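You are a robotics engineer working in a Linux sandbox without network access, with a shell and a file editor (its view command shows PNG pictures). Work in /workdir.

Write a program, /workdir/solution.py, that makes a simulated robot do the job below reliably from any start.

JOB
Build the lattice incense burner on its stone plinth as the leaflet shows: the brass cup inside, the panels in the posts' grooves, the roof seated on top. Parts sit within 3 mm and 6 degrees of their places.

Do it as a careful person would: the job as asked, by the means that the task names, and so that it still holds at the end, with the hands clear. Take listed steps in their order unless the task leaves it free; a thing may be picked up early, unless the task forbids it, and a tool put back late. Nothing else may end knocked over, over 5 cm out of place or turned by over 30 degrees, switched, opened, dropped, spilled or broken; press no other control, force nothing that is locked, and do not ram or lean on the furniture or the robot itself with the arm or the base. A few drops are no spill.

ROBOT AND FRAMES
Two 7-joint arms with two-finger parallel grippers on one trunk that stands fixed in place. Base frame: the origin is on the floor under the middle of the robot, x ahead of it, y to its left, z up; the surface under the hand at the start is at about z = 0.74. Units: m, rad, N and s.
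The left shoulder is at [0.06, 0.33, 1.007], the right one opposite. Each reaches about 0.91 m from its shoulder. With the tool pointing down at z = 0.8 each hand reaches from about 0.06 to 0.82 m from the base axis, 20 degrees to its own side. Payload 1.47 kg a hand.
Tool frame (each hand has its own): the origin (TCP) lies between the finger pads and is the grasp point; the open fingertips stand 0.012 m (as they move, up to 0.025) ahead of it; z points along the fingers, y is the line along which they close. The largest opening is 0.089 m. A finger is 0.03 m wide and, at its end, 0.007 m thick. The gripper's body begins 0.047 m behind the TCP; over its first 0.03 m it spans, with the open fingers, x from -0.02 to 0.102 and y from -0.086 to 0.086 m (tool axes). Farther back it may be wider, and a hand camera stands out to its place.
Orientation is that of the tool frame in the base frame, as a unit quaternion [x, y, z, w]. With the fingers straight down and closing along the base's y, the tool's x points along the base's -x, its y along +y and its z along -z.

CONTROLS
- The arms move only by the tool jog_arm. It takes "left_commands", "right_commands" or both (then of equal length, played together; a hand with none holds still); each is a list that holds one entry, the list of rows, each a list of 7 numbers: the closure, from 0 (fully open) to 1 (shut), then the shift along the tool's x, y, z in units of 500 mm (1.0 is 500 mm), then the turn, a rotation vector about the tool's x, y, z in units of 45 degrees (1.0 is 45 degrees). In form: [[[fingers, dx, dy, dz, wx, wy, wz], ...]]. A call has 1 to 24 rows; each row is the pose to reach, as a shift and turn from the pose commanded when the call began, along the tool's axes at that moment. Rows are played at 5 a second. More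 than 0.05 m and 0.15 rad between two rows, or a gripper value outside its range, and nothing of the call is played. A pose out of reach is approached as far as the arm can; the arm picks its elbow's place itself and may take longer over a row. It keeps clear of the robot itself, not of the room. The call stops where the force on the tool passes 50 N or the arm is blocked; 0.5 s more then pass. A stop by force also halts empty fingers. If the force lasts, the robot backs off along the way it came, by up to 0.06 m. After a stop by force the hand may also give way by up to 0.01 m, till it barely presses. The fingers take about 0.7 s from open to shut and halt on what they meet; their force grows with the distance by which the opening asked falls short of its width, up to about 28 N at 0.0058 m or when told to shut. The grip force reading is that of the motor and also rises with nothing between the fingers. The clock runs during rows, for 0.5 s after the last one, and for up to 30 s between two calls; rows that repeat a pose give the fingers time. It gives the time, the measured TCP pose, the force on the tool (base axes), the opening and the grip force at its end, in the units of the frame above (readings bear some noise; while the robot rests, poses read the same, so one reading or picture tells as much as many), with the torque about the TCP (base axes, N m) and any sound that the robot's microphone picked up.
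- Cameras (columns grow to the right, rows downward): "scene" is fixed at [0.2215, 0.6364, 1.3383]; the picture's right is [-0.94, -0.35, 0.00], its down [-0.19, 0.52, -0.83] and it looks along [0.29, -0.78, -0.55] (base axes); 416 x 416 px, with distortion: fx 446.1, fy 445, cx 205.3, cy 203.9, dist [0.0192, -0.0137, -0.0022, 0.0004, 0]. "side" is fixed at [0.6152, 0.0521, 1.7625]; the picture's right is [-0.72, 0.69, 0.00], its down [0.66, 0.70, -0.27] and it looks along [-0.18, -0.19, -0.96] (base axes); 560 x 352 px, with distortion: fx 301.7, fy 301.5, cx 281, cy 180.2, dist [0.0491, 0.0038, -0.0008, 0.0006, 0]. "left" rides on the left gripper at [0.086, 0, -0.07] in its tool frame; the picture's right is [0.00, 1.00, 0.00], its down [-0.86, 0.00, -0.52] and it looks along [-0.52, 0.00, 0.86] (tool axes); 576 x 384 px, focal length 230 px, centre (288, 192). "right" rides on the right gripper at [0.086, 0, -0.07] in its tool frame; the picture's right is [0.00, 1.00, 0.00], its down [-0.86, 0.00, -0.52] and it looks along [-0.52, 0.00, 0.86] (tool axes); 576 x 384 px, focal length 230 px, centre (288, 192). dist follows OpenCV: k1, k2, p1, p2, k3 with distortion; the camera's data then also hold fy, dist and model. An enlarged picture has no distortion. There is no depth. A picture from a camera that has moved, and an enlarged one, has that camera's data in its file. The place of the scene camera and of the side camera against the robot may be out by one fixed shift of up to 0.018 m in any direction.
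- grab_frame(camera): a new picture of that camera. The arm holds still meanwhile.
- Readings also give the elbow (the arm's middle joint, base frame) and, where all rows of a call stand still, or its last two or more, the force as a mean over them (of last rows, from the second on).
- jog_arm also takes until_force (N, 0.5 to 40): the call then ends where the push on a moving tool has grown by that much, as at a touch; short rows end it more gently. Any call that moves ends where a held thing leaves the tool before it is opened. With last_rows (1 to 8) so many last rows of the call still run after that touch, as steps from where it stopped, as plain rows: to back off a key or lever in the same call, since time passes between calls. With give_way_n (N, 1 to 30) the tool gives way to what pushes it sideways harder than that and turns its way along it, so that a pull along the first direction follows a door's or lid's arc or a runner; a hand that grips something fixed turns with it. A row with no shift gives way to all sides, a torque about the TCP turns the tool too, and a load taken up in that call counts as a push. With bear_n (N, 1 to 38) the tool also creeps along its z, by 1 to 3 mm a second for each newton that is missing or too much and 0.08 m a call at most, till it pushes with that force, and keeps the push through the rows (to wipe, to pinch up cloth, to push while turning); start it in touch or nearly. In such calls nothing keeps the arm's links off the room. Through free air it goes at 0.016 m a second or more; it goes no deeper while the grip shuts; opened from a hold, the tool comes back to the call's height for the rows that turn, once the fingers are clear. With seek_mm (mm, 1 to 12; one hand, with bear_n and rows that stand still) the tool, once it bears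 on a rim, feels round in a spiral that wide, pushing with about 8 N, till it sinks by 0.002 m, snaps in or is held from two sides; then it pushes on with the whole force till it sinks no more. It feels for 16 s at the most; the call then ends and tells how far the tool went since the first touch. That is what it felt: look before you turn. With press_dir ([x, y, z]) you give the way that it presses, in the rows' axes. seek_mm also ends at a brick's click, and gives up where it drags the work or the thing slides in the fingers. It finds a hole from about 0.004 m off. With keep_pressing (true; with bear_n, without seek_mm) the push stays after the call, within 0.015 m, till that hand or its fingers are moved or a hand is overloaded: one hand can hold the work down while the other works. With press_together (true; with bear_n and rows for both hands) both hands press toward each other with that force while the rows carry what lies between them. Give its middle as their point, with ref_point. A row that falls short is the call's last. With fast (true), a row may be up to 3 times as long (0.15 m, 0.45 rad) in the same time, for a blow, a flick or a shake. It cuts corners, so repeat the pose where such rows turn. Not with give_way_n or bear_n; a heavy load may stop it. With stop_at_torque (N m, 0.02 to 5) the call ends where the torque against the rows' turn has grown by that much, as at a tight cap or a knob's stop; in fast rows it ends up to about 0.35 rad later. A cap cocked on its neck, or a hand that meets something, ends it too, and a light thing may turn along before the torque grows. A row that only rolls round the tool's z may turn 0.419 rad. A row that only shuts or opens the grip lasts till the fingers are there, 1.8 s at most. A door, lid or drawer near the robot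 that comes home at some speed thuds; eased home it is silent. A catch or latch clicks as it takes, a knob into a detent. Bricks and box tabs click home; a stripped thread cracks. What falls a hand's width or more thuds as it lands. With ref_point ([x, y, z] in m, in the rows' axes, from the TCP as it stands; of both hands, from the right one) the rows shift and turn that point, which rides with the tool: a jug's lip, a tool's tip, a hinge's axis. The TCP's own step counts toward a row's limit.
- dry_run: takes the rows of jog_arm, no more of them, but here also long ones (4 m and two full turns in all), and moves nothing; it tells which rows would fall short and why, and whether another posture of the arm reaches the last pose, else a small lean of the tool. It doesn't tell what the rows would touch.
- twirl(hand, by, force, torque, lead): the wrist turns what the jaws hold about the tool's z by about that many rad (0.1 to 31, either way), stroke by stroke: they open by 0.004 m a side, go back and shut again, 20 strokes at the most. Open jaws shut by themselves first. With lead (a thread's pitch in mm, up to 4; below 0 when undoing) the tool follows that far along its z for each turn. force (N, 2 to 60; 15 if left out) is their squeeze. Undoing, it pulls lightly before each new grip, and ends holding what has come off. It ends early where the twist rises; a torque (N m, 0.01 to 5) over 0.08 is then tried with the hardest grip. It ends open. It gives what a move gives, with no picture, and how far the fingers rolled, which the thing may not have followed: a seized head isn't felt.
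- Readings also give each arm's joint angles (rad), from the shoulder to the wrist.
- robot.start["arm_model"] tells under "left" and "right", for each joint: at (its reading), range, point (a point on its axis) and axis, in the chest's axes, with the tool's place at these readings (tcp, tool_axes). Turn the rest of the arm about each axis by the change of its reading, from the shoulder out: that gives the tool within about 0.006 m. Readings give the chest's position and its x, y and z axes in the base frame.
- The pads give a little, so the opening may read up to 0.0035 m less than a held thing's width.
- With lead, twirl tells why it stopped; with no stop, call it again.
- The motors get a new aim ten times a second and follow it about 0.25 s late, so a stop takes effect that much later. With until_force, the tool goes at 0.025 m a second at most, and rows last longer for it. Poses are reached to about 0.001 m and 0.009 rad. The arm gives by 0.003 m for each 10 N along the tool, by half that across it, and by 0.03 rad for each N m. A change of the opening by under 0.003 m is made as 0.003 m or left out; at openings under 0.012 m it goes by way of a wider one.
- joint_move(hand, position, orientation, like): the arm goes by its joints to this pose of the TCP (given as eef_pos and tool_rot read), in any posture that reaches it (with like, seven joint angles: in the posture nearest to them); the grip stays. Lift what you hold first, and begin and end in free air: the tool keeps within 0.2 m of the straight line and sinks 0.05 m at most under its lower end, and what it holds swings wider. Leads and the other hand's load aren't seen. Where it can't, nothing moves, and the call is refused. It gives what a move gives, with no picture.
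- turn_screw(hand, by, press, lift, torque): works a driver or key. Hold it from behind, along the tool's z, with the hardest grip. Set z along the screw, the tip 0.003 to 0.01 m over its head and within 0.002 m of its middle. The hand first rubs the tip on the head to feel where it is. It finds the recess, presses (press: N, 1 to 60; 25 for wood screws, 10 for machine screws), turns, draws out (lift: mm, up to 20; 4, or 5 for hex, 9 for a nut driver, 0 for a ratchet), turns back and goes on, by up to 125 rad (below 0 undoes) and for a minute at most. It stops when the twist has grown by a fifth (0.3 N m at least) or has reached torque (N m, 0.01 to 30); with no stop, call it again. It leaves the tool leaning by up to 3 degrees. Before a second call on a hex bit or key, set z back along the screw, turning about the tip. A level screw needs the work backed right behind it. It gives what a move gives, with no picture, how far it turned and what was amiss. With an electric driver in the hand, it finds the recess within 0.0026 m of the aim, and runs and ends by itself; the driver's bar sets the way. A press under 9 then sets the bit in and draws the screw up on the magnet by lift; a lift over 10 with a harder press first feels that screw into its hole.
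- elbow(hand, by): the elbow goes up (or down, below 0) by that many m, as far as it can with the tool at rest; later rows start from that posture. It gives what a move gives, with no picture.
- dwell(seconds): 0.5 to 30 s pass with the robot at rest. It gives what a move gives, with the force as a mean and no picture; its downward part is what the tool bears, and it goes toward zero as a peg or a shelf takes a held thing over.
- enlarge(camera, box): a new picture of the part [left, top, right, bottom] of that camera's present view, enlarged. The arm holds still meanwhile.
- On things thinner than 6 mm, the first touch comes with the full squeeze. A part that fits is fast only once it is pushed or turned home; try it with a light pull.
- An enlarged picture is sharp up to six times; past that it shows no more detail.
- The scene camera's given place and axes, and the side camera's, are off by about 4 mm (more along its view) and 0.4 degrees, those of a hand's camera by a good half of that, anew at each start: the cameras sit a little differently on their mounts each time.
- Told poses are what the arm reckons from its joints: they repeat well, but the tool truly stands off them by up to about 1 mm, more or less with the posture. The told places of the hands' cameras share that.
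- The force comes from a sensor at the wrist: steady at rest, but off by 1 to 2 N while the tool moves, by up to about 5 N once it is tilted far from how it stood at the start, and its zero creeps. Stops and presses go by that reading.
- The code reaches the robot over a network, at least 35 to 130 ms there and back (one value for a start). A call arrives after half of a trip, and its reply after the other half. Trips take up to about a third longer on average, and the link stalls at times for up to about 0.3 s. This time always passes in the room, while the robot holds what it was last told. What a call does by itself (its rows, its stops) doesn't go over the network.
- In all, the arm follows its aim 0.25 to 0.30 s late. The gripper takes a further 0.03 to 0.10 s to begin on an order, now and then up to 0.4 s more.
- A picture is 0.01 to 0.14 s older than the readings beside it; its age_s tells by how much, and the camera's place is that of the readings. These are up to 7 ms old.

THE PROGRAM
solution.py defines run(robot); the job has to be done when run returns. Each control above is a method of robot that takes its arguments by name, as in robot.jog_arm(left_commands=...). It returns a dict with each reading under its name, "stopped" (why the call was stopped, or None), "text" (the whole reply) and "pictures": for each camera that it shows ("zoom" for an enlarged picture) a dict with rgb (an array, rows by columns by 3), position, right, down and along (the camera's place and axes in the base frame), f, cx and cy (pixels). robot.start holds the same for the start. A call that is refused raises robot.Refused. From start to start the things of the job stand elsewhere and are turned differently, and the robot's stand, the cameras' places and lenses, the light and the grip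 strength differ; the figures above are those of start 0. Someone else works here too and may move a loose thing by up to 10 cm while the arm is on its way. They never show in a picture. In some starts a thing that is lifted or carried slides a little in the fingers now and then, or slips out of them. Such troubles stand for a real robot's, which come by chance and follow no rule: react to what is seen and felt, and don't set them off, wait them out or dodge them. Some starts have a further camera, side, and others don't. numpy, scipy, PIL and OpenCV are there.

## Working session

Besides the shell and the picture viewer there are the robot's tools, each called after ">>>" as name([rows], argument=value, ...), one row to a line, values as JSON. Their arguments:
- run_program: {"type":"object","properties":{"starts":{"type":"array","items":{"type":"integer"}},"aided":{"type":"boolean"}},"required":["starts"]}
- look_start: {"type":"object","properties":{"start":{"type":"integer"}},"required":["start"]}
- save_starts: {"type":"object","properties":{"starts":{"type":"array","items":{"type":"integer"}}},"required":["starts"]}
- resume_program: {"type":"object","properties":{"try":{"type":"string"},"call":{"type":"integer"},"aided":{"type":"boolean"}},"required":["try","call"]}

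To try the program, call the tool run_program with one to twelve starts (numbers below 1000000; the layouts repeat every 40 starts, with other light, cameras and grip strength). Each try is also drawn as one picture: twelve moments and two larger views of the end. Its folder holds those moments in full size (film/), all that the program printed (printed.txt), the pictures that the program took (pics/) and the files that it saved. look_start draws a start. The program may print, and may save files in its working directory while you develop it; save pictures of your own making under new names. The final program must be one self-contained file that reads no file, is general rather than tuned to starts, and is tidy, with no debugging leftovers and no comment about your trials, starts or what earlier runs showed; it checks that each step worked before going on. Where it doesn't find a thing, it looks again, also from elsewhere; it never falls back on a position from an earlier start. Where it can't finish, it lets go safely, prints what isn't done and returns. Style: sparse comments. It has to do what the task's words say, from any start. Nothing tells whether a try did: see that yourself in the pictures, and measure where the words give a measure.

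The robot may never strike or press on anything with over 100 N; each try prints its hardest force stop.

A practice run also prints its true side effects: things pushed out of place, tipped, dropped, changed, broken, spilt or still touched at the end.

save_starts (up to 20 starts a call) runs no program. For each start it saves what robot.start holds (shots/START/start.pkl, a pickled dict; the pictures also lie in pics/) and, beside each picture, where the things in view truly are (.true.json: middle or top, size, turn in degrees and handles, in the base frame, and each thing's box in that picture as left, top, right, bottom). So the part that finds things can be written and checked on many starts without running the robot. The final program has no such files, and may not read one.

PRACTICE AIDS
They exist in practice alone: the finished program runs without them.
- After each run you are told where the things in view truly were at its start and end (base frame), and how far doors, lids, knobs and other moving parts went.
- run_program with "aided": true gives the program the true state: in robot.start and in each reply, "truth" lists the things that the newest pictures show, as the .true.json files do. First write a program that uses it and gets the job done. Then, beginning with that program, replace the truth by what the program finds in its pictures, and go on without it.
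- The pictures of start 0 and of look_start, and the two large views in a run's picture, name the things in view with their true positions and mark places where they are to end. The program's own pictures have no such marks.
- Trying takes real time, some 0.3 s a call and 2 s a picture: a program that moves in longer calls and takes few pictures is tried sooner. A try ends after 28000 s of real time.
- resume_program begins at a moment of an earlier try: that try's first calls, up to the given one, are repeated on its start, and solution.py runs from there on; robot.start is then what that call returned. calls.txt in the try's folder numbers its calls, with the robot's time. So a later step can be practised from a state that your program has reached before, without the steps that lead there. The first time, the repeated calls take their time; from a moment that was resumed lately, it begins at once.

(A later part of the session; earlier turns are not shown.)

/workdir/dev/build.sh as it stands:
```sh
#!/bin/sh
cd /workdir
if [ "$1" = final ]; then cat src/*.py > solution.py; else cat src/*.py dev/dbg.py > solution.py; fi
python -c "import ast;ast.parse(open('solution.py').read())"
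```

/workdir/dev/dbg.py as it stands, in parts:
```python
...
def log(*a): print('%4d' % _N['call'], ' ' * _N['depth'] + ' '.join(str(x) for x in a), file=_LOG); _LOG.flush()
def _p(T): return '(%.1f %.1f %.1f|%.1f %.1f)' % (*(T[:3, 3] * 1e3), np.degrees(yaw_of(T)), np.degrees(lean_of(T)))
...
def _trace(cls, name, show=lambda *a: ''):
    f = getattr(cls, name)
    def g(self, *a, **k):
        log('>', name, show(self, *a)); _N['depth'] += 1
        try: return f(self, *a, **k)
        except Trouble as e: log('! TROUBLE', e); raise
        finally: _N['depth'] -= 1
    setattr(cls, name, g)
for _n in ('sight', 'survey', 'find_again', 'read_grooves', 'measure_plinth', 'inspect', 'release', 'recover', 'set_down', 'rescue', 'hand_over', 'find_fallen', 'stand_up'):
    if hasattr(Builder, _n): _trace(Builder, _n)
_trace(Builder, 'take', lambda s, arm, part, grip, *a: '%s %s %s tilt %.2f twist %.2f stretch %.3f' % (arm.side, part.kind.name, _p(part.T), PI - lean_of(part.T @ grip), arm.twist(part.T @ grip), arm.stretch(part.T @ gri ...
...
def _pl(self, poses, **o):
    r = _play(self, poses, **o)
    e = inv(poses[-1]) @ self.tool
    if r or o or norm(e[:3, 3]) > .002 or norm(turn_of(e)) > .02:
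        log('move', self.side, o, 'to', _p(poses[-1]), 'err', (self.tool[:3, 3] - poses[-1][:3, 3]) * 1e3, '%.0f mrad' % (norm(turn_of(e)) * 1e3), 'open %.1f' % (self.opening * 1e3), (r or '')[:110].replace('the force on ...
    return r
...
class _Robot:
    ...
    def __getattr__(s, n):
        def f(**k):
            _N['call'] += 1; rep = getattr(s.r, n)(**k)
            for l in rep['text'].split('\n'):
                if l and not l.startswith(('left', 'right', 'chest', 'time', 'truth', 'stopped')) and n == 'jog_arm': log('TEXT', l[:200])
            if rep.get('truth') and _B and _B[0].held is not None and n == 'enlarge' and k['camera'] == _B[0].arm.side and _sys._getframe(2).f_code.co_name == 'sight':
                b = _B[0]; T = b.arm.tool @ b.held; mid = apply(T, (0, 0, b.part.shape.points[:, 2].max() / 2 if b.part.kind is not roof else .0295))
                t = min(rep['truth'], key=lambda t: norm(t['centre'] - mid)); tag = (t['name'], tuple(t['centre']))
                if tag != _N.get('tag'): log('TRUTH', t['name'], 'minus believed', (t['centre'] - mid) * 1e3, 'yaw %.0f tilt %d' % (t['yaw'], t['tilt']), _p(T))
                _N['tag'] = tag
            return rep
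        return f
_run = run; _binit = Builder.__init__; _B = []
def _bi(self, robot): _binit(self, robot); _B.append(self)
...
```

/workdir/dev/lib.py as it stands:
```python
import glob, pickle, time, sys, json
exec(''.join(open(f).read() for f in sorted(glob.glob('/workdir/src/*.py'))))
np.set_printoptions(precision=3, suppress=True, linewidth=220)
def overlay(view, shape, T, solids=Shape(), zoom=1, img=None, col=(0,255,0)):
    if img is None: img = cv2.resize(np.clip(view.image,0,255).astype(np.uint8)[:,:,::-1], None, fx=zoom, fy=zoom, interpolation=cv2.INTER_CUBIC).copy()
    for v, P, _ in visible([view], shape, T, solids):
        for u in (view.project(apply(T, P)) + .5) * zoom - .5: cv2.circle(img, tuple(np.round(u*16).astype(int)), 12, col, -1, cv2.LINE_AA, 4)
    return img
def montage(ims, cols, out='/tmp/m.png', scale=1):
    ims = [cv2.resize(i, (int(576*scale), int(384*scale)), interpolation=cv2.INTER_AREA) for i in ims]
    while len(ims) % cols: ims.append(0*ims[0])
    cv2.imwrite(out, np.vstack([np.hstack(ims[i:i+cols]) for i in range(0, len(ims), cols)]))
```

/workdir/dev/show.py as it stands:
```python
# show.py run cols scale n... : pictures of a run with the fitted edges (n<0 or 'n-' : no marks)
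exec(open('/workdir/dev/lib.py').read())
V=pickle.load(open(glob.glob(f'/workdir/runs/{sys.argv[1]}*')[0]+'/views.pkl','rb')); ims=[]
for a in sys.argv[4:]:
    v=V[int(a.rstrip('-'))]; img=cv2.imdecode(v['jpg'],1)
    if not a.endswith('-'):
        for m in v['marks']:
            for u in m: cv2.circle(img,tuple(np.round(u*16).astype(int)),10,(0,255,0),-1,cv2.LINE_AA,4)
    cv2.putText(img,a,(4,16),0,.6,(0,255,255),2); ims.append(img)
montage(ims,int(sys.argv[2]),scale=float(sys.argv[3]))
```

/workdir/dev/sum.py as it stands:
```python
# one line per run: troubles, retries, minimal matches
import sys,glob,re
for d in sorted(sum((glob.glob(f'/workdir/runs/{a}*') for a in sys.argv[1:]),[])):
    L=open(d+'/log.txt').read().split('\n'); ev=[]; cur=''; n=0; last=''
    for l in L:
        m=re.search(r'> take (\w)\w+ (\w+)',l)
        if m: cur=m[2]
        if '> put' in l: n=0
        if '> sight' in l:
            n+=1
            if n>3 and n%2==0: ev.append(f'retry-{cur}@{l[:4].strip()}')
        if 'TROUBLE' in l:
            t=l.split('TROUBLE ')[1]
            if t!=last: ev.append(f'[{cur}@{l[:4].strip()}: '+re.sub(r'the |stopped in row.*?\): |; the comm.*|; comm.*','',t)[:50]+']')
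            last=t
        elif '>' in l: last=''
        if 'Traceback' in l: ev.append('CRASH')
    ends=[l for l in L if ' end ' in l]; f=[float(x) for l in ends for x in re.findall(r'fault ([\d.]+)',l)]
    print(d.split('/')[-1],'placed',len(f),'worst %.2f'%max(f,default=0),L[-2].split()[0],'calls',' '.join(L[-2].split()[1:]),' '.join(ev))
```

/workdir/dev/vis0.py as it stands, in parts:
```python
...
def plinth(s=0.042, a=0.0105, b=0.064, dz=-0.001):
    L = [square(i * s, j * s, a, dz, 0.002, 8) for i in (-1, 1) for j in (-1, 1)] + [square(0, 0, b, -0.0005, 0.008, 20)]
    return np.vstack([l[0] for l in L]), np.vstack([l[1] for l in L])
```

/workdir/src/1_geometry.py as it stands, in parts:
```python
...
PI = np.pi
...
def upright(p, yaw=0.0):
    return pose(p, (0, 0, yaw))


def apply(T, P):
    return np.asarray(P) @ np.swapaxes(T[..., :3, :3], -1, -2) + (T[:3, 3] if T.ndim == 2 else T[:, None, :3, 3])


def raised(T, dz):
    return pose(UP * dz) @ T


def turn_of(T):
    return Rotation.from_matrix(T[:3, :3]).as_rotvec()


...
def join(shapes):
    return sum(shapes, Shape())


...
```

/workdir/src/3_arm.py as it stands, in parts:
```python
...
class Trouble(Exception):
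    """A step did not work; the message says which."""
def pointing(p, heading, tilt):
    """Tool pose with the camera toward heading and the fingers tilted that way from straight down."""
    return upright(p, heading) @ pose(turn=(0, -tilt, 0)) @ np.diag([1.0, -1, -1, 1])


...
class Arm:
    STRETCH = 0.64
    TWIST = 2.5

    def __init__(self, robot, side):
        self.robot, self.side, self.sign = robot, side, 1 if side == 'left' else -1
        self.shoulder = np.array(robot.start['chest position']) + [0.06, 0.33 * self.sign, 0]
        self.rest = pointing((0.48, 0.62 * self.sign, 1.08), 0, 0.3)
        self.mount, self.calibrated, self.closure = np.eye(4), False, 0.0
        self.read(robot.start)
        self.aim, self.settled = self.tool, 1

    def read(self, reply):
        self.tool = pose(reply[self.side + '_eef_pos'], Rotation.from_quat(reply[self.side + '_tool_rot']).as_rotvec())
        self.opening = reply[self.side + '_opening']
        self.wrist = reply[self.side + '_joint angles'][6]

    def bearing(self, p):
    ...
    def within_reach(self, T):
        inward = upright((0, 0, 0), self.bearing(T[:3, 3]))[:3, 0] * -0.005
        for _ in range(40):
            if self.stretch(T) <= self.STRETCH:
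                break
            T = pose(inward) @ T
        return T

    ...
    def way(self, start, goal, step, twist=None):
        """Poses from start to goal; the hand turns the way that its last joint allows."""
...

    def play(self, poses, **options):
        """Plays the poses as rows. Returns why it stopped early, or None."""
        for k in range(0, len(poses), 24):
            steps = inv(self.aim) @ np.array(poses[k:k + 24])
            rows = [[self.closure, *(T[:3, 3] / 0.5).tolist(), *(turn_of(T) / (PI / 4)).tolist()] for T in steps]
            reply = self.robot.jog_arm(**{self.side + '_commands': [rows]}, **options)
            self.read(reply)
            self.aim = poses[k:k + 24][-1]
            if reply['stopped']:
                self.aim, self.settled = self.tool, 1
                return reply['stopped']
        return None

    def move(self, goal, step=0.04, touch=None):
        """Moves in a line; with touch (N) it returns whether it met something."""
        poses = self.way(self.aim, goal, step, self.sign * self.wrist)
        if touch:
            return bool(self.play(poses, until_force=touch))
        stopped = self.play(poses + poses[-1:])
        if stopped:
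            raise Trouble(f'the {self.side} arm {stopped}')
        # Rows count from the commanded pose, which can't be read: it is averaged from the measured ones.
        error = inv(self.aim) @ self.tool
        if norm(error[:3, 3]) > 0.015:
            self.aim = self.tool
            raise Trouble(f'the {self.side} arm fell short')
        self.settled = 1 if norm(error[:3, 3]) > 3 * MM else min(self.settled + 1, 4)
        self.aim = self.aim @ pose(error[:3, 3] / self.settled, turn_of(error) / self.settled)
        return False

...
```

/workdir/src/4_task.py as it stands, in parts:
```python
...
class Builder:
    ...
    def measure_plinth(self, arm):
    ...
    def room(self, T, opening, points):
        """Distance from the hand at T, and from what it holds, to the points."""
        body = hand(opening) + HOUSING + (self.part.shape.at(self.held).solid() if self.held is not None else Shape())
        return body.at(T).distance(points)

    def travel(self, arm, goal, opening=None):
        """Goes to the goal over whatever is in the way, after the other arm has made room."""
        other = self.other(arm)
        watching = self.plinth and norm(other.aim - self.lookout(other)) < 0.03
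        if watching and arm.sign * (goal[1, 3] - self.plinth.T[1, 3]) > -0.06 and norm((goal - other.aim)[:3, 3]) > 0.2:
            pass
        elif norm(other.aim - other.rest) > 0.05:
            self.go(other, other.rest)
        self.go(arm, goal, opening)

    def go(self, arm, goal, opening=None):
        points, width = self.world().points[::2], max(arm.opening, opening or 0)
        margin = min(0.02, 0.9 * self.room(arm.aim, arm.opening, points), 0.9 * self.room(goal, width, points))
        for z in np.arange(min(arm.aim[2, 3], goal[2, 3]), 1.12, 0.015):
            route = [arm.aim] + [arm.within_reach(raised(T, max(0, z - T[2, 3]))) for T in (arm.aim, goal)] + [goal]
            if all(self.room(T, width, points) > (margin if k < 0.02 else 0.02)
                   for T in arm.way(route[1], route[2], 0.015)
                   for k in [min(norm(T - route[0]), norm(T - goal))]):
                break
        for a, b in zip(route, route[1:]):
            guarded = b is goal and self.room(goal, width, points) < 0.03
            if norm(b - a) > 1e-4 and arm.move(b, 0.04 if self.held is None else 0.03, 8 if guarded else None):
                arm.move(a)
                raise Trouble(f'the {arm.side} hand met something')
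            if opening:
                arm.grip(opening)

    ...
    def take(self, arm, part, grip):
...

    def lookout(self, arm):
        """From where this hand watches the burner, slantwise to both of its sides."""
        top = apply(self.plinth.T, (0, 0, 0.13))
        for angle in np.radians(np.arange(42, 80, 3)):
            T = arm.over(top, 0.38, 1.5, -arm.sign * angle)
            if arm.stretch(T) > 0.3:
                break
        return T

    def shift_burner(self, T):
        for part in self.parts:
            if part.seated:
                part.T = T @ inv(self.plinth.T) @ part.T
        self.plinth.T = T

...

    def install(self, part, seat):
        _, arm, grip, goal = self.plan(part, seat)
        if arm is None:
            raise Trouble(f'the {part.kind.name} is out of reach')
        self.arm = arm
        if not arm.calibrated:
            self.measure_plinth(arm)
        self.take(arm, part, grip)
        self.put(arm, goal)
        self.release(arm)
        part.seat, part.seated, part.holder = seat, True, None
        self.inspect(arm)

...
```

>>> run_program(starts=[26])

```text
start 26: the program ran to its end; ended at 99 s after 44 calls; force stops 0; side effects: none; picture: runs/018_start26/film.png
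truly, at the start (base frame, m): brass ash cup middle [0.572, -0.076, 0.752], turned 33.0 degrees; grooved post middle [0.75, 0.338, 0.797], turned -90.0 degrees; grooved post middle [0.75, 0.273, 0.797], turned 0.0 degrees; grooved post middle [0.75, 0.208, 0.797], turned -90.0 degrees; grooved post middle [0.75, 0.143, 0.797], turned -180.0 degrees; lattice panel middle [0.614, -0.156, 0.787], turned -2.0 degrees; lattice panel middle [0.612, -0.2, 0.787], turned -2.0 degrees; lattice panel middle [0.611, -0.244, 0.787], turned -2.0 degrees; lattice panel middle [0.609, -0.288, 0.787], turned -2.0 degrees; stepped roof middle [0.582, 0.238, 0.769], turned 126.0 degrees; panel holder middle [0.611, -0.222, 0.753], turned -92.0 degrees; post holder middle [0.75, 0.24, 0.75], turned -90.0 degrees; stone plinth middle [0.69, 0.01, 0.754], turned -90.0 degrees
truly, at the end (base frame, m): brass ash cup middle [0.572, -0.076, 0.752], turned 33.0 degrees; grooved post middle [0.75, 0.338, 0.797], turned -90.0 degrees; grooved post middle [0.75, 0.273, 0.797], turned 0.0 degrees; grooved post middle [0.75, 0.208, 0.797], turned -90.0 degrees; grooved post middle [0.75, 0.143, 0.797], turned -180.0 degrees; lattice panel middle [0.614, -0.156, 0.787], turned -2.0 degrees; lattice panel middle [0.612, -0.2, 0.787], turned -2.0 degrees; lattice panel middle [0.611, -0.244, 0.787], turned -2.0 degrees; lattice panel middle [0.609, -0.288, 0.787], turned -2.0 degrees; stepped roof middle [0.582, 0.238, 0.769], turned 126.0 degrees; black thumb nut middle [0.56, 0.61, 0.752], turned -90.0 degrees; brass collar middle [0.56, 0.7, 0.744], turned -90.0 degrees; swivel cover middle [0.65, 0.63, 0.746], turned -87.0 degrees; carousel disc middle [0.677, -0.79, 0.765], turned -70.0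 degrees; dark tier middle [0.75, 0.63, 0.751], turned -93.0 degrees; bottom tier middle [0.7, 0.83, 0.793], turned -90.0 degrees
```

```bash
cd /workdir; cat runs/018_start26/log.txt
```

```text
start left [ 1.3  -0.39 -0.86  2.11 -0.3   1.31 -2.58] [0.08 0.42 1.29] [0.45 0.21 1.03] 1.1
rest left [ 0.46 -0.19 -1.05  1.9   0.01  1.09 -0.6 ] [0.05 0.38 1.3 ] [0.48 0.62 1.08] 8.6
None ['time: 12.9']
flipped left [-2.56  0.24  2.    1.9  -0.07  1.09 -0.56] [0.04 0.4  1.3 ] [0.48 0.62 1.08] 14.0
(0.6, 0.06, 1.06) 0 0.42 left [-2.1  -0.17  2.58  1.73 -0.13  0.9   0.57] [0.13 0.26 1.29] [0.6  0.06 1.06] 18.9
(0.45, 0.1, 0.95) 0 0.1 left [-1.94  0.12  2.51  2.22 -0.15  0.94  0.66] [0.09 0.33 1.3 ] [0.45 0.1  0.95] 21.8
(0.45, 0.3, 0.95) 1.5 0.1 left [-2.37  0.29  2.54  2.33 -0.3   1.08  1.83] [0.05 0.38 1.3 ] [0.45 0.3  0.95] 25.8
(0.42, 0.42, 0.95) -1.5 0.1 left [-2.    0.96  2.    2.33 -0.77  1.38 -1.1 ] [0.01 0.56 1.19] [0.42 0.42 0.95] 32.1
(0.7, -0.03, 0.95) 0 0.3 left [ 0.21  0.92  0.72  0.96 -0.78  1.23  0.84] [0.3  0.24 1.15] [ 0.7  -0.03  0.95] 36.9
(0.5, -0.03, 0.95) 0 0.1 left [-0.12  0.47  0.99  1.72 -0.51  1.13  1.03] [0.22 0.3  1.25] [ 0.5  -0.03  0.95] 39.9
(0.45, 0.2, 0.98) -0.8 1.5 left [ 0.23  0.38 -0.44  2.8  -0.98 -1.64  0.08] [0.21 0.32 1.26] [0.45 0.2  0.98] 44.9
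(0.48, 0.62, 1.08) 0 0.3 left [-0.35  0.56 -0.68  1.04 -2.56 -1.46  2.21] [0.23 0.43 1.23] [0.48 0.62 1.08] 49.8
start right [ 2.   -0.73 -1.54  1.7  -0.73  1.49 -2.61] [ 0.19 -0.49  1.23] [ 0.58 -0.32  1.01] 50.8
rest right [ 0.66 -0.29 -1.2   1.89 -0.12  1.1  -0.51] [ 0.04 -0.41  1.29] [ 0.48 -0.62  1.08] 58.3
None ['time: 62.6']
flipped right [-2.41  0.34  1.91  1.89 -0.19  1.1  -0.46] [ 0.03 -0.42  1.29] [ 0.48 -0.62  1.08] 63.7
(0.6, 0.06, 1.06) 0 0.42 right [-2.12 -0.17  2.6   1.73 -0.14  0.9   0.57] [ 0.13 -0.26  1.29] [ 0.6  -0.06  1.06] 68.7
(0.45, 0.1, 0.95) 0 0.1 right [-1.96  0.12  2.53  2.23 -0.16  0.94  0.66] [ 0.09 -0.33  1.3 ] [ 0.45 -0.1   0.95] 71.5
(0.45, 0.3, 0.95) 1.5 0.1 right [-2.38  0.29  2.55  2.33 -0.29  1.08  1.84] [ 0.05 -0.38  1.3 ] [ 0.45 -0.3   0.95] 75.6
(0.42, 0.42, 0.95) -1.5 0.1 right [-2.    0.99  2.    2.33 -0.79  1.4  -1.09] [ 0.01 -0.56  1.19] [ 0.42 -0.42  0.95] 81.8
(0.7, -0.03, 0.95) 0 0.3 right [ 0.2   0.92  0.73  0.96 -0.79  1.23  0.85] [ 0.3  -0.24  1.15] [0.7  0.03 0.95] 86.4
(0.5, -0.03, 0.95) 0 0.1 right [-0.14  0.48  1.02  1.72 -0.53  1.14  1.04] [ 0.22 -0.31  1.25] [0.5  0.03 0.95] 89.3
(0.45, 0.2, 0.98) -0.8 1.5 right [ 0.26  0.39 -0.47  2.79 -0.98 -1.65  0.09] [ 0.22 -0.31  1.26] [ 0.45 -0.2   0.98] 94.3
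(0.48, 0.62, 1.08) 0 0.3 right [-0.34  0.57 -0.7   1.03 -2.54 -1.47  2.2 ] [ 0.23 -0.43  1.23] [ 0.48 -0.62  1.08] 99.2
```

```bash
cd /workdir
python - <<'E'
import re
p='src/3_arm.py'; s=open(p).read()
s=s.replace("""    TWIST = 2.5
""","""    TWIST = 2.5
    POSTURE = [-1.4, 0.5, 0.8, 1.9, -0.3, 1.2, -0.5]
""")
s=s.replace("""        self.wrist = reply[self.side + '_joint angles'][6]
""","""        self.joints = reply[self.side + '_joint angles']
""")
s=s.replace("self.sign * self.wrist","self.sign * self.joints[6]")
s=s.replace("""    def play(self, poses, **options):
        \"\"\"Plays the poses as rows. Returns why it stopped early, or None.\"\"\"
        for k in range(0, len(poses), 24):
            steps = inv(self.aim) @ np.array(poses[k:k + 24])
            rows = [[self.closure, *(T[:3, 3] / 0.5).tolist(), *(turn_of(T) / (PI / 4)).tolist()] for T in steps]
            reply = self.robot.jog_arm(**{self.side + '_commands': [rows]}, **options)
""","""    def commands(self, poses):
        steps = inv(self.aim) @ np.array(poses)
        rows = [[self.closure, *(T[:3, 3] / 0.5).tolist(), *(turn_of(T) / (PI / 4)).tolist()] for T in steps]
        return {self.side + '_commands': [rows]}

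    def can_follow(self, route):
        \"\"\"Whether the joints, as they stand, let the tool pass through all these poses.\"\"\"
        poses = []
        for a, b in zip([self.aim, *route], route):
            leg = self.way(a, b, 0.1, None if poses else self.sign * self.joints[6])
            poses += leg[::-1 - (len(leg) - 1) // (24 // len(route))][::-1]
        return 'short' not in self.robot.dry_run(**self.commands(poses))['text']

    def unwind(self):
        \"\"\"Goes to the rest pose in the posture that leaves every joint room.\"\"\"
        turn = Rotation.from_matrix(self.rest[:3, :3]).as_quat()
        self.read(self.robot.joint_move(hand=self.side, position=self.rest[:3, 3].tolist(), orientation=turn.tolist(), like=self.POSTURE))
        self.aim, self.settled = self.tool, 1

    def play(self, poses, **options):
        \"\"\"Plays the poses as rows. Returns why it stopped early, or None.\"\"\"
        for k in range(0, len(poses), 24):
            reply = self.robot.jog_arm(**self.commands(poses[k:k + 24]), **options)
""")
open(p,'w').write(s)
p='src/4_task.py'; s=open(p).read()
a=s.index("    def lookout(self, arm):"); b=s.index("    def shift_burner")
s=s[:a]+'''    def lookout(self, arm):
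        """From where this hand watches the burner, slantwise to both of its sides."""
        heading = arm.sign * np.radians(115)
        return pointing(apply(upright(self.plinth.T[:3, 3], heading), (0.31, 0, 0.26)), heading, -0.5)

'''+s[b:]
s=s.replace("""            self.measure_plinth(arm)
        self.take(arm, part, grip)
""","""            self.measure_plinth(arm)
        self.get_ready(arm, part.T @ grip, self.plinth.T @ goal @ grip, part.kind)
        self.take(arm, part, grip)
""")
s=s.replace("""    def install(self, part, seat):""","""    def get_ready(self, arm, source, target, kind):
        \"\"\"Changes the arm's posture if a joint would come to its end on the way.\"\"\"
        def above(T):
            return arm.within_reach(raised(T, 1.0 - T[2, 3]))

        route = [above(source), source, above(source), above(target), raised(target, kind.depth + 0.006), target]
        self.make_room(arm, target)
        self.make_room(arm, source)
        if not arm.can_follow(route):
            self.travel(arm, arm.rest)
            arm.unwind()
            if not arm.can_follow(route):
                raise Trouble(f'the {kind.name} is out of reach')

    def install(self, part, seat):""")
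a=s.index("    def travel(self"); b=s.index("    def go(self")
s=s[:a]+'''    def make_room(self, arm, goal):
        """Sends the other arm to rest, unless it watches from where it is not in the way."""
        other = self.other(arm)
        watching = self.plinth and norm(other.aim - self.lookout(other)) < 0.03
        apart = watching and arm.sign * (goal[1, 3] - self.plinth.T[1, 3]) > -0.06 and norm((goal - other.aim)[:3, 3]) > 0.2
        if not apart and norm(other.aim - other.rest) > 0.05:
            self.go(other, other.rest)

    def travel(self, arm, goal, opening=None):
        self.make_room(arm, goal)
        self.go(arm, goal, opening)

'''+s[b:]
s=s.replace("""    def go(self, arm, goal, opening=None):
""","""    def go(self, arm, goal, opening=None):
        \"\"\"Goes to the goal over whatever is in the way.\"\"\"
""")
open(p,'w').write(s)
p='dev/dbg.py'; s=open(p).read()
s=s.replace("""            for l in rep['text'].split('\\n'):""","""            if n == 'dry_run':
                log('DRY', rep['text'][:200].replace('\\n', ' ')); return rep
            if n == 'joint_move': log('JOINT_MOVE', k['hand'], np.array(rep[k['hand'] + '_joint angles']))
            for l in rep['text'].split('\\n'):""")
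s=s.replace("""'open %.1f' % (self.opening * 1e3), (r""","""'open %.1f' % (self.opening * 1e3), np.round(self.joints, 1) if norm(e[:3, 3]) > .01 and not o else '', (r""")
s=s.replace("""    if hasattr(Builder, _n): _trace(Builder, _n)""","""    if hasattr(Builder, _n): _trace(Builder, _n, lambda s, *a: ' '.join(str(np.round(x.joints, 1)) for x in s.arms) if _n else '')""")
open(p,'w').write(s)
E
dev/build.sh
```

```text
(no output)
```

>>> run_program(starts=[26,1], aided=true)

```text
start 26: the program ran to its end; ended at 485 s after 413 calls; force stops 0; side effects: none; picture: runs/019_start26/film.png
truly, at the start (base frame, m): brass ash cup middle [0.572, -0.076, 0.752], turned 33.0 degrees; grooved post middle [0.75, 0.338, 0.797], turned -90.0 degrees; grooved post middle [0.75, 0.273, 0.797], turned 0.0 degrees; grooved post middle [0.75, 0.208, 0.797], turned -90.0 degrees; grooved post middle [0.75, 0.143, 0.797], turned -180.0 degrees; lattice panel middle [0.614, -0.156, 0.787], turned -2.0 degrees; lattice panel middle [0.612, -0.2, 0.787], turned -2.0 degrees; lattice panel middle [0.611, -0.244, 0.787], turned -2.0 degrees; lattice panel middle [0.609, -0.288, 0.787], turned -2.0 degrees; stepped roof middle [0.582, 0.238, 0.769], turned 126.0 degrees; panel holder middle [0.611, -0.222, 0.753], turned -92.0 degrees; post holder middle [0.75, 0.24, 0.75], turned -90.0 degrees; stone plinth middle [0.69, 0.01, 0.754], turned -90.0 degrees
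truly, at the end (base frame, m): brass ash cup middle [0.691, 0.01, 0.774], turned 2.0 degrees; grooved post middle [0.648, 0.052, 0.801], turned -90.0 degrees; grooved post middle [0.732, -0.031, 0.801], turned 90.0 degrees; grooved post middle [0.648, -0.032, 0.801], turned 0.0 degrees; grooved post middle [0.732, 0.052, 0.801], turned -180.0 degrees; lattice panel middle [0.733, 0.01, 0.809], turned -90.0 degrees; lattice panel middle [0.691, -0.031, 0.809], turned 0.0 degrees; lattice panel middle [0.648, 0.011, 0.809], turned 90.0 degrees; lattice panel middle [0.691, 0.052, 0.809], turned 0.0 degrees; stepped roof middle [0.691, 0.011, 0.874], turned 90.0 degrees; black thumb nut middle [0.56, 0.61, 0.752], turned -90.0 degrees; brass collar middle [0.56, 0.7, 0.744], turned -90.0 degrees; swivel cover middle [0.65, 0.63, 0.746], turned -87.0 degrees; carousel disc middle [0.677, -0.79, 0.765], turned -70.0 degrees; dark tier middle [0.75, 0.63, 0.751], turned -93.0 degrees; bottom tier middle [0.7, 0.83, 0.793], turned -90.0 degrees

start 1: the program ran to its end; ended at 380 s after 314 calls; force stops 0; side effects: ib panel1 is still touched; picture: runs/019_start1/film.png
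truly, at the start (base frame, m): brass ash cup middle [0.666, -0.136, 0.752], turned -87.0 degrees; grooved post middle [0.683, 0.421, 0.797], turned -81.0 degrees; grooved post middle [0.693, 0.357, 0.797], turned 9.0 degrees; grooved post middle [0.704, 0.293, 0.797], turned -81.0 degrees; grooved post middle [0.714, 0.229, 0.797], turned -171.0 degrees; lattice panel middle [0.566, -0.01, 0.787], turned -24.0 degrees; lattice panel middle [0.548, -0.05, 0.787], turned -24.0 degrees; lattice panel middle [0.53, -0.09, 0.787], turned -24.0 degrees; lattice panel middle [0.512, -0.13, 0.787], turned -24.0 degrees; stepped roof middle [0.533, 0.371, 0.769], turned -28.0 degrees; panel holder middle [0.539, -0.07, 0.753], turned -114.0 degrees; black thumb nut middle [0.51, 0.71, 0.752], turned -90.0 degrees; brass collar middle [0.51, 0.8, 0.744], turned -90.0 degrees; swivel cover middle [0.6, 0.73, 0.746], turned -87.0 degrees
truly, at the end (base frame, m): brass ash cup middle [0.641, 0.11, 0.774], turned -88.0 degrees; grooved post middle [0.682, 0.152, 0.801], turned 180.0 degrees; grooved post middle [0.598, 0.068, 0.801], turned 0.0 degrees; grooved post middle [0.598, 0.152, 0.801], turned -90.0 degrees; grooved post middle [0.682, 0.068, 0.801], turned 90.0 degrees; lattice panel middle [0.682, 0.11, 0.809], turned -90.0 degrees; lattice panel middle [0.591, 0.111, 0.887], turned -91.0 degrees; lattice panel middle [0.64, 0.068, 0.809], turned 0.0 degrees; lattice panel middle [0.512, -0.13, 0.787], turned -24.0 degrees; stepped roof middle [0.533, 0.371, 0.769], turned -28.0 degrees; stone plinth middle [0.64, 0.11, 0.754], turned -90.0 degrees; panel holder middle [0.539, -0.07, 0.753], turned -114.0 degrees; leaflet middle [0.872, 0.037, 0.873], turned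 -91.0 degrees; post holder middle [0.698, 0.325, 0.75], turned -81.0 degrees
Not finished: the panel is no longer held well
```

```bash
cd /workdir; python dev/sum.py 019; grep -h "DRY\|JOINT\|TRUTH" runs/019*/log.txt | cut -c1-170
```

```text
019_start1 placed 7 worst 0.38 314 calls cpu 24 [panel@313: panel is no longer held well] [panel@314: panel is no longer held well]
019_start26 placed 10 worst 0.71 413 calls cpu 32 retry-post@175
  35 DRY every row is in reach
  48   TRUTH brass ash cup minus believed [2.63 0.81 2.1 ] yaw -87 tilt 0 (639.3 110.2 789.9|-0.1 0.2)
  54   TRUTH brass ash cup minus believed [0.56 0.5  1.43] yaw -87 tilt 1 (639.4 110.5 774.6|-0.1 0.1)
  62   TRUTH brass ash cup minus believed [ 0.05 -0.45 -0.08] yaw -87 tilt 3 (639.9 110.5 763.1|-0.1 0.2)
  73 DRY left hand would fall short: row 12, 13, 14, 15 (row 12: joint 7 at its end (1 is at the shoulder); short by 0.02 m and 1.292 rad; another posture of the arm reac
  75 JOINT_MOVE left [-0.8  -0.09  0.12  1.89  0.23  1.11 -0.77]
  76 DRY every row is in reach
  89   TRUTH grooved post minus believed [ 0.24 -0.36  1.34] yaw -180 tilt 0 (681.6 152.3 790.7|-179.7 0.2)
  95   TRUTH grooved post minus believed [ 0.49  0.09 -0.06] yaw -180 tilt 0 (681.3 152.0 774.1|-179.9 0.2)
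 103   TRUTH grooved post minus believed [ 0.14 -0.15 -0.12] yaw -180 tilt 0 (681.7 152.3 750.1|-179.8 0.3)
 113 DRY every row is in reach
 126   TRUTH grooved post minus believed [ 0.7  -0.81 -0.48] yaw 90 tilt 0 (681.3 68.7 789.5|89.9 0.1)
 131   TRUTH grooved post minus believed [-0.57  0.32 -0.89] yaw 90 tilt 0 (681.8 68.9 773.9|89.9 0.3)
 132   TRUTH grooved post minus believed [-0.18  0.27  0.37] yaw 90 tilt 0 (681.3 68.9 773.6|89.9 0.3)
 139   TRUTH grooved post minus believed [ 0.2   0.45 -0.17] yaw 90 tilt 0 (681.8 67.4 750.2|90.0 0.1)
 149 DRY every row is in reach
 162   TRUTH grooved post minus believed [ 0.57 -0.59  0.3 ] yaw 0 tilt 0 (597.6 68.7 789.7|0.0 0.3)
 167   TRUTH grooved post minus believed [-0.17 -0.31  0.28] yaw 0 tilt 0 (597.4 68.2 773.7|-0.1 0.3)
 175   TRUTH grooved post minus believed [-0.45  0.29  0.28] yaw 0 tilt 0 (598.6 67.5 749.7|-0.2 0.3)
 185 DRY every row is in reach
 197   TRUTH grooved post minus believed [ 0.47 -0.36  2.05] yaw -90 tilt 0 (597.4 152.7 788.9|-89.8 0.4)
 202   TRUTH grooved post minus believed [ 0.38 -0.35 -0.03] yaw -90 tilt 0 (597.7 152.1 773.0|-90.0 0.3)
 203   TRUTH grooved post minus believed [-0.45 -0.45  0.06] yaw -90 tilt 0 (597.5 152.2 772.9|-90.0 0.2)
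 210   TRUTH grooved post minus believed [-0.49 -0.21  0.35] yaw -90 tilt 0 (598.5 152.0 749.6|-90.1 0.2)
 221 DRY every row is in reach
 234   TRUTH lattice panel minus believed [ 0.38  4.01 -1.55] yaw -90 tilt 0 (681.6 110.1 873.0|89.5 0.1)
 240   TRUTH lattice panel minus believed [-0.07  0.48 -0.57] yaw -90 tilt 0 (682.1 110.6 858.1|89.6 0.1)
 241   TRUTH lattice panel minus believed [0.28 0.45 0.71] yaw -90 tilt 0 (681.7 110.7 857.8|89.4 0.2)
 248   TRUTH lattice panel minus believed [ 0.19 -0.11 -0.65] yaw -90 tilt 0 (681.9 110.3 768.1|89.5 0.3)
 259 DRY every row is in reach
 271   TRUTH lattice panel minus believed [ 0.57 -0.04 -0.08] yaw 0 tilt 0 (640.4 68.0 873.6|179.7 0.1)
 272   TRUTH lattice panel minus believed [-0.31 -0.5  -0.11] yaw 0 tilt 0 (640.2 68.5 873.6|179.6 0.1)
 277   TRUTH lattice panel minus believed [-0.66 -0.02  0.83] yaw 0 tilt 0 (640.4 67.9 857.7|179.8 0.4)
 285   TRUTH lattice panel minus believed [-0.52  0.2  -0.74] yaw 0 tilt 0 (640.4 67.8 768.2|-179.9 0.1)
 296 DRY every row is in reach
 309   TRUTH lattice panel minus believed [ -7.     0.93 -28.06] yaw -91 tilt 11 (597.9 110.0 873.6|90.1 0.2)
  35 DRY every row is in reach
  49   TRUTH brass ash cup minus believed [-1.15 -0.49 -0.29] yaw 3 tilt 0 (690.1 9.5 789.3|-29.9 0.1)
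  55   TRUTH brass ash cup minus believed [-0.41 -0.51  0.05] yaw 3 tilt 1 (691.5 10.5 773.9|-29.8 0.4)
  62   TRUTH brass ash cup minus believed [-0.13 -0.42 -0.67] yaw 3 tilt 0 (691.1 10.4 762.7|-29.8 0.3)
  73 DRY every row is in reach
  86   TRUTH grooved post minus believed [0.38 0.31 1.28] yaw -180 tilt 0 (733.8 52.7 790.7|-179.9 0.2)
  92   TRUTH grooved post minus believed [-0.13  0.56 -0.44] yaw -180 tilt 0 (732.3 51.4 774.4|-180.0 0.2)
 100   TRUTH grooved post minus believed [-0.22  0.19 -0.28] yaw -180 tilt 0 (732.2 51.8 750.3|179.9 0.1)
 110 DRY every row is in reach
 123   TRUTH grooved post minus believed [ 0.3  -0.11  1.68] yaw 90 tilt 0 (731.7 -31.8 789.3|89.9 0.1)
 124   TRUTH grooved post minus believed [0.04 0.01 1.06] yaw 90 tilt 0 (732.1 -31.9 788.9|89.9 0.1)
 128   TRUTH grooved post minus believed [-0.4   0.6  -0.91] yaw 90 tilt 0 (732.3 -31.5 773.9|89.9 0.2)
 136   TRUTH grooved post minus believed [-0.88 -0.13 -0.8 ] yaw 90 tilt 0 (732.9 -31.8 750.8|89.7 0.0)
 146 DRY every row is in reach
 159   TRUTH grooved post minus believed [0.64 0.2  1.3 ] yaw 0 tilt 0 (648.5 -32.2 789.7|-0.0 0.2)
 164   TRUTH grooved post minus believed [-0.6   0.37 -0.77] yaw 0 tilt 0 (648.6 -32.4 773.8|0.3 0.1)
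 170   TRUTH grooved post minus believed [-0.62  0.36 -0.26] yaw 0 tilt 0 (648.6 -32.3 765.3|0.2 0.1)
 176   TRUTH grooved post minus believed [-0.75  0.2  -0.12] yaw 0 tilt 0 (648.8 -32.1 774.1|0.1 0.1)
 184   TRUTH grooved post minus believed [-0.46  0.18 -0.15] yaw 0 tilt 0 (648.4 -32.0 750.1|0.1 0.2)
 194 DRY every row is in reach
 206   TRUTH grooved post minus believed [0.42 0.31 1.92] yaw -90 tilt 0 (646.6 51.7 790.1|-89.8 0.0)
 211   TRUTH grooved post minus believed [ 0.18 -0.06 -0.53] yaw -90 tilt 0 (647.9 51.9 773.5|-89.8 0.2)
 219   TRUTH grooved post minus believed [-0.07 -0.03 -0.56] yaw -90 tilt 0 (648.0 52.0 750.6|-90.0 0.1)
 230 DRY every row is in reach
 243   TRUTH lattice panel minus believed [-0.11 -0.59 -0.77] yaw -90 tilt 0 (727.1 11.4 873.3|89.7 0.3)
 249   TRUTH lattice panel minus believed [-0.3  -0.32 -0.25] yaw -90 tilt 0 (732.4 9.3 857.8|89.5 0.2)
 257   TRUTH lattice panel minus believed [-0.24 -0.2  -0.66] yaw -90 tilt 0 (732.4 10.3 768.2|89.7 0.3)
 268 DRY every row is in reach
 280   TRUTH lattice panel minus believed [-0.25 -0.09  0.5 ] yaw 0 tilt 0 (690.2 -31.9 874.0|-179.7 0.0)
 286   TRUTH lattice panel minus believed [-0.83  0.3  -0.24] yaw 0 tilt 0 (690.6 -31.3 857.7|-179.6 0.3)
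 294   TRUTH lattice panel minus believed [-0.92  0.46  0.06] yaw 0 tilt 0 (691.9 -31.5 768.4|-179.6 0.1)
 304 DRY every row is in reach
 317   TRUTH lattice panel minus believed [-0.36 -5.54 -2.28] yaw 90 tilt 0 (648.4 10.4 874.8|-89.6 0.2)
 322   TRUTH lattice panel minus believed [-0.29  0.32 -0.13] yaw 90 tilt 0 (648.5 10.9 858.6|-89.6 0.4)
 330   TRUTH lattice panel minus believed [-0.38  0.69  0.03] yaw 90 tilt 0 (648.6 10.2 767.5|-89.6 0.3)
 340 DRY every row is in reach
 353   TRUTH lattice panel minus believed [-2.67 -0.03 -1.42] yaw 0 tilt 0 (691.5 52.0 874.9|179.9 0.2)
 358   TRUTH lattice panel minus believed [-0.09  0.34  0.34] yaw 0 tilt 0 (692.1 51.7 858.2|179.8 0.1)
 366   TRUTH lattice panel minus believed [-0.11  0.24 -0.38] yaw 0 tilt 0 (691.2 51.8 767.9|179.8 0.2)
 377 DRY every row is in reach
 389   TRUTH stepped roof minus believed [-0.56  0.66  0.92] yaw 90 tilt 1 (691.6 10.2 873.6|0.1 0.4)
 395   TRUTH stepped roof minus believed [-0.11  0.63 -0.54] yaw 90 tilt 1 (691.1 11.4 858.0|0.4 0.1)
 402   TRUTH stepped roof minus believed [-0.41  0.59 -0.66] yaw 90 tilt 0 (691.5 10.5 845.2|-0.3 0.2)
```

```bash
cd /workdir; sed -n '/^ 296/,$p' runs/019_start1/log.txt | head -30 | cut -c1-200; python dev/show.py 019_start1 3 0.75 -6 -5 -4 -3 -2 -1 2>&1 | tail -3
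```

```text
 296 DRY every row is in reach
 296 > take left panel (547.1 -47.9 747.5|155.7 0.0) tilt 0.10 twist 0.24 stretch 0.520
 299  fit locate PANEL pic [128] q 0.87 (547.9 -49.9 747.3|155.7 0.0) d [-0.04 -0.01 -0.18 -0.4  -0.   -0.44]
 301  move left {'until_force': 6} to (547.9 -49.9 824.8|-24.3 174.3) err [ 0.07  0.39 -0.21] 1 mrad open 23.5  
 302  fit locate PANEL pic [129] q 0.85 (548.3 -50.5 746.0|155.7 0.1) d [ 0.9   0.41 -1.38  0.08  1.77  0.27]
 305 > put (597.6 110.4 767.6|90.0 0.0) twist -1.18 stretch 0.523
 308  move left {'until_force': 8} to (597.8 109.7 951.2|-90.1 174.3) err [ 0.27  0.17 -0.01] 5 mrad open 4.1  
 308  > sight [-0.4  0.5  0.9  1.6 -0.3  1.2 -1. ] [ 0.1 -0.1 -0.7  1.9  0.1  1.1 -0.7]
 309   TRUTH lattice panel minus believed [ -7.     0.93 -28.06] yaw -91 tilt 11 (597.9 110.0 873.6|90.1 0.2)
 310   fit fit_burner ? pic [130, 131] q 0.79 (639.4 110.2 739.6|-0.0 0.0) d [-0.21 -0.13 -0.01  0.    0.   -0.11]
 313   fit fit_burner ? pic [132] q 0.69 (640.0 110.0 740.3|-0.1 0.0) d [ 0.58  1.3  -0.8   0.   -0.   -1.6 ]
 313   fit measure_held PANEL pic [130, 133] q 0.07 (597.4 110.8 873.9|90.0 0.7) d [ -1.47  -0.27   0.33   1.49 -10.99  -0.72]
 313   fit measure_held PANEL pic [130, 133] q 0.29 (597.9 133.4 880.5|89.9 13.7) d [ 0.54  0.14  0.09  4.11 20.56 -1.26]
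 313   ! TROUBLE the panel is no longer held well
 313  ! TROUBLE the panel is no longer held well
 313 > recover [-0.4  0.5  0.9  1.6 -0.3  1.2 -1. ] [ 0.3 -0.2 -0.1  2.3  0.5  0.8  1.9]
 314  ! TROUBLE the panel is no longer held well
 314 end cup (639.8 110.3 762.0|-0.0 0.1) fault 0.19 tries 1
 314 end roof (532.0 373.2 740.3|62.1 0.0) False tries 0
 314 end post (681.2 67.3 749.3|89.9 0.2) fault 0.28 tries 1
 314 end post (597.6 152.2 749.4|-90.6 0.2) fault 0.12 tries 1
 314 end post (597.4 67.4 749.4|0.5 0.2) fault 0.23 tries 1
 314 end post (681.6 152.1 749.4|179.2 0.1) fault 0.13 tries 1
 314 end panel (510.9 -128.1 747.5|155.7 0.0) False tries 0
 314 end panel (638.4 67.8 767.3|-0.1 0.1) fault 0.38 tries 1
 314 end panel (548.3 -50.5 746.0|155.7 0.1) False tries 1
 314 end panel (681.3 111.2 767.4|89.5 0.1) fault 0.32 tries 1
 314 cpu 24
```

View /tmp/m.png

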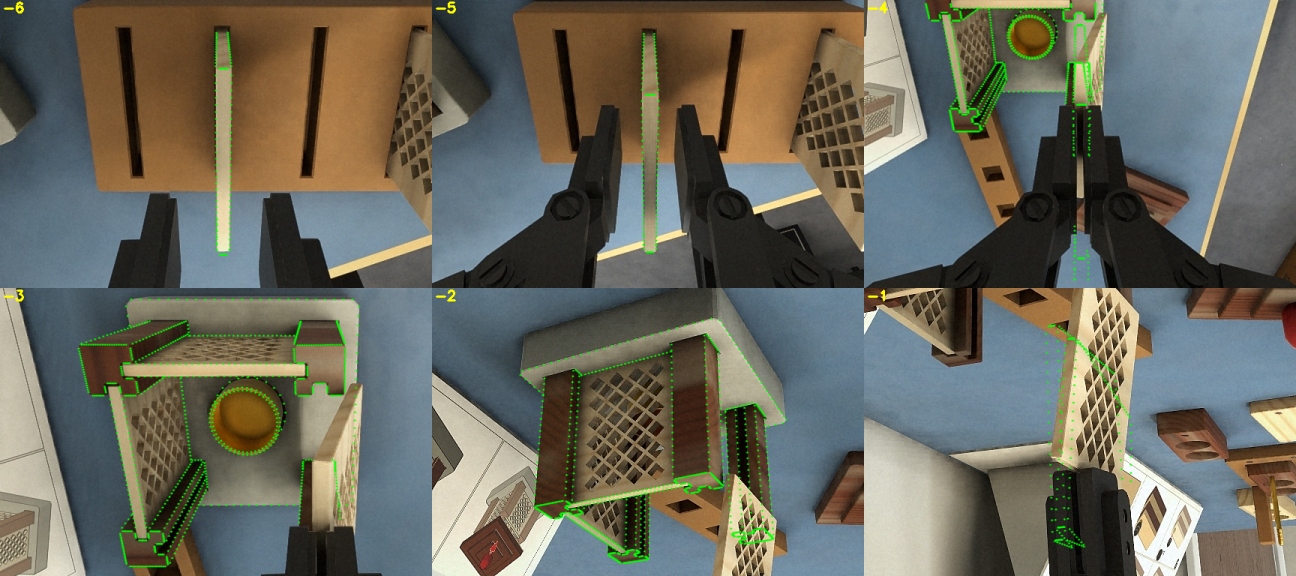

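```bash
cd /workdir; python - <<'E'
p='dev/dbg.py'; s=open(p).read()
s=s.replace("""            return rep
        return f""","""            if rep.get('truth'): _N['truth'] = rep['truth']
            return rep
        return f""")
s=s.replace("""_run = run;""","""def _mid(part, T): return apply(T, (0, 0, part.shape.points[:, 2].max() / 2 if part.kind is not roof else .0295))
_loc = Builder.locate
def _l(self, view, part, *a, **k):
    r = _loc(self, view, part, *a, **k)
    if _N.get('truth'):
        mid = _mid(part, part.T); t = min(_N['truth'], key=lambda t: norm(t['centre'] - mid))
        log('LOCATE', r, t['name'], 'minus believed', (t['centre'] - mid) * 1e3, 'yaw %.0f tilt %d' % (t['yaw'], t['tilt']), _p(part.T))
    return r
Builder.locate = _l
_run = run;""")
open(p,'w').write(s)
E
dev/build.sh
```

```text
(no output)
```

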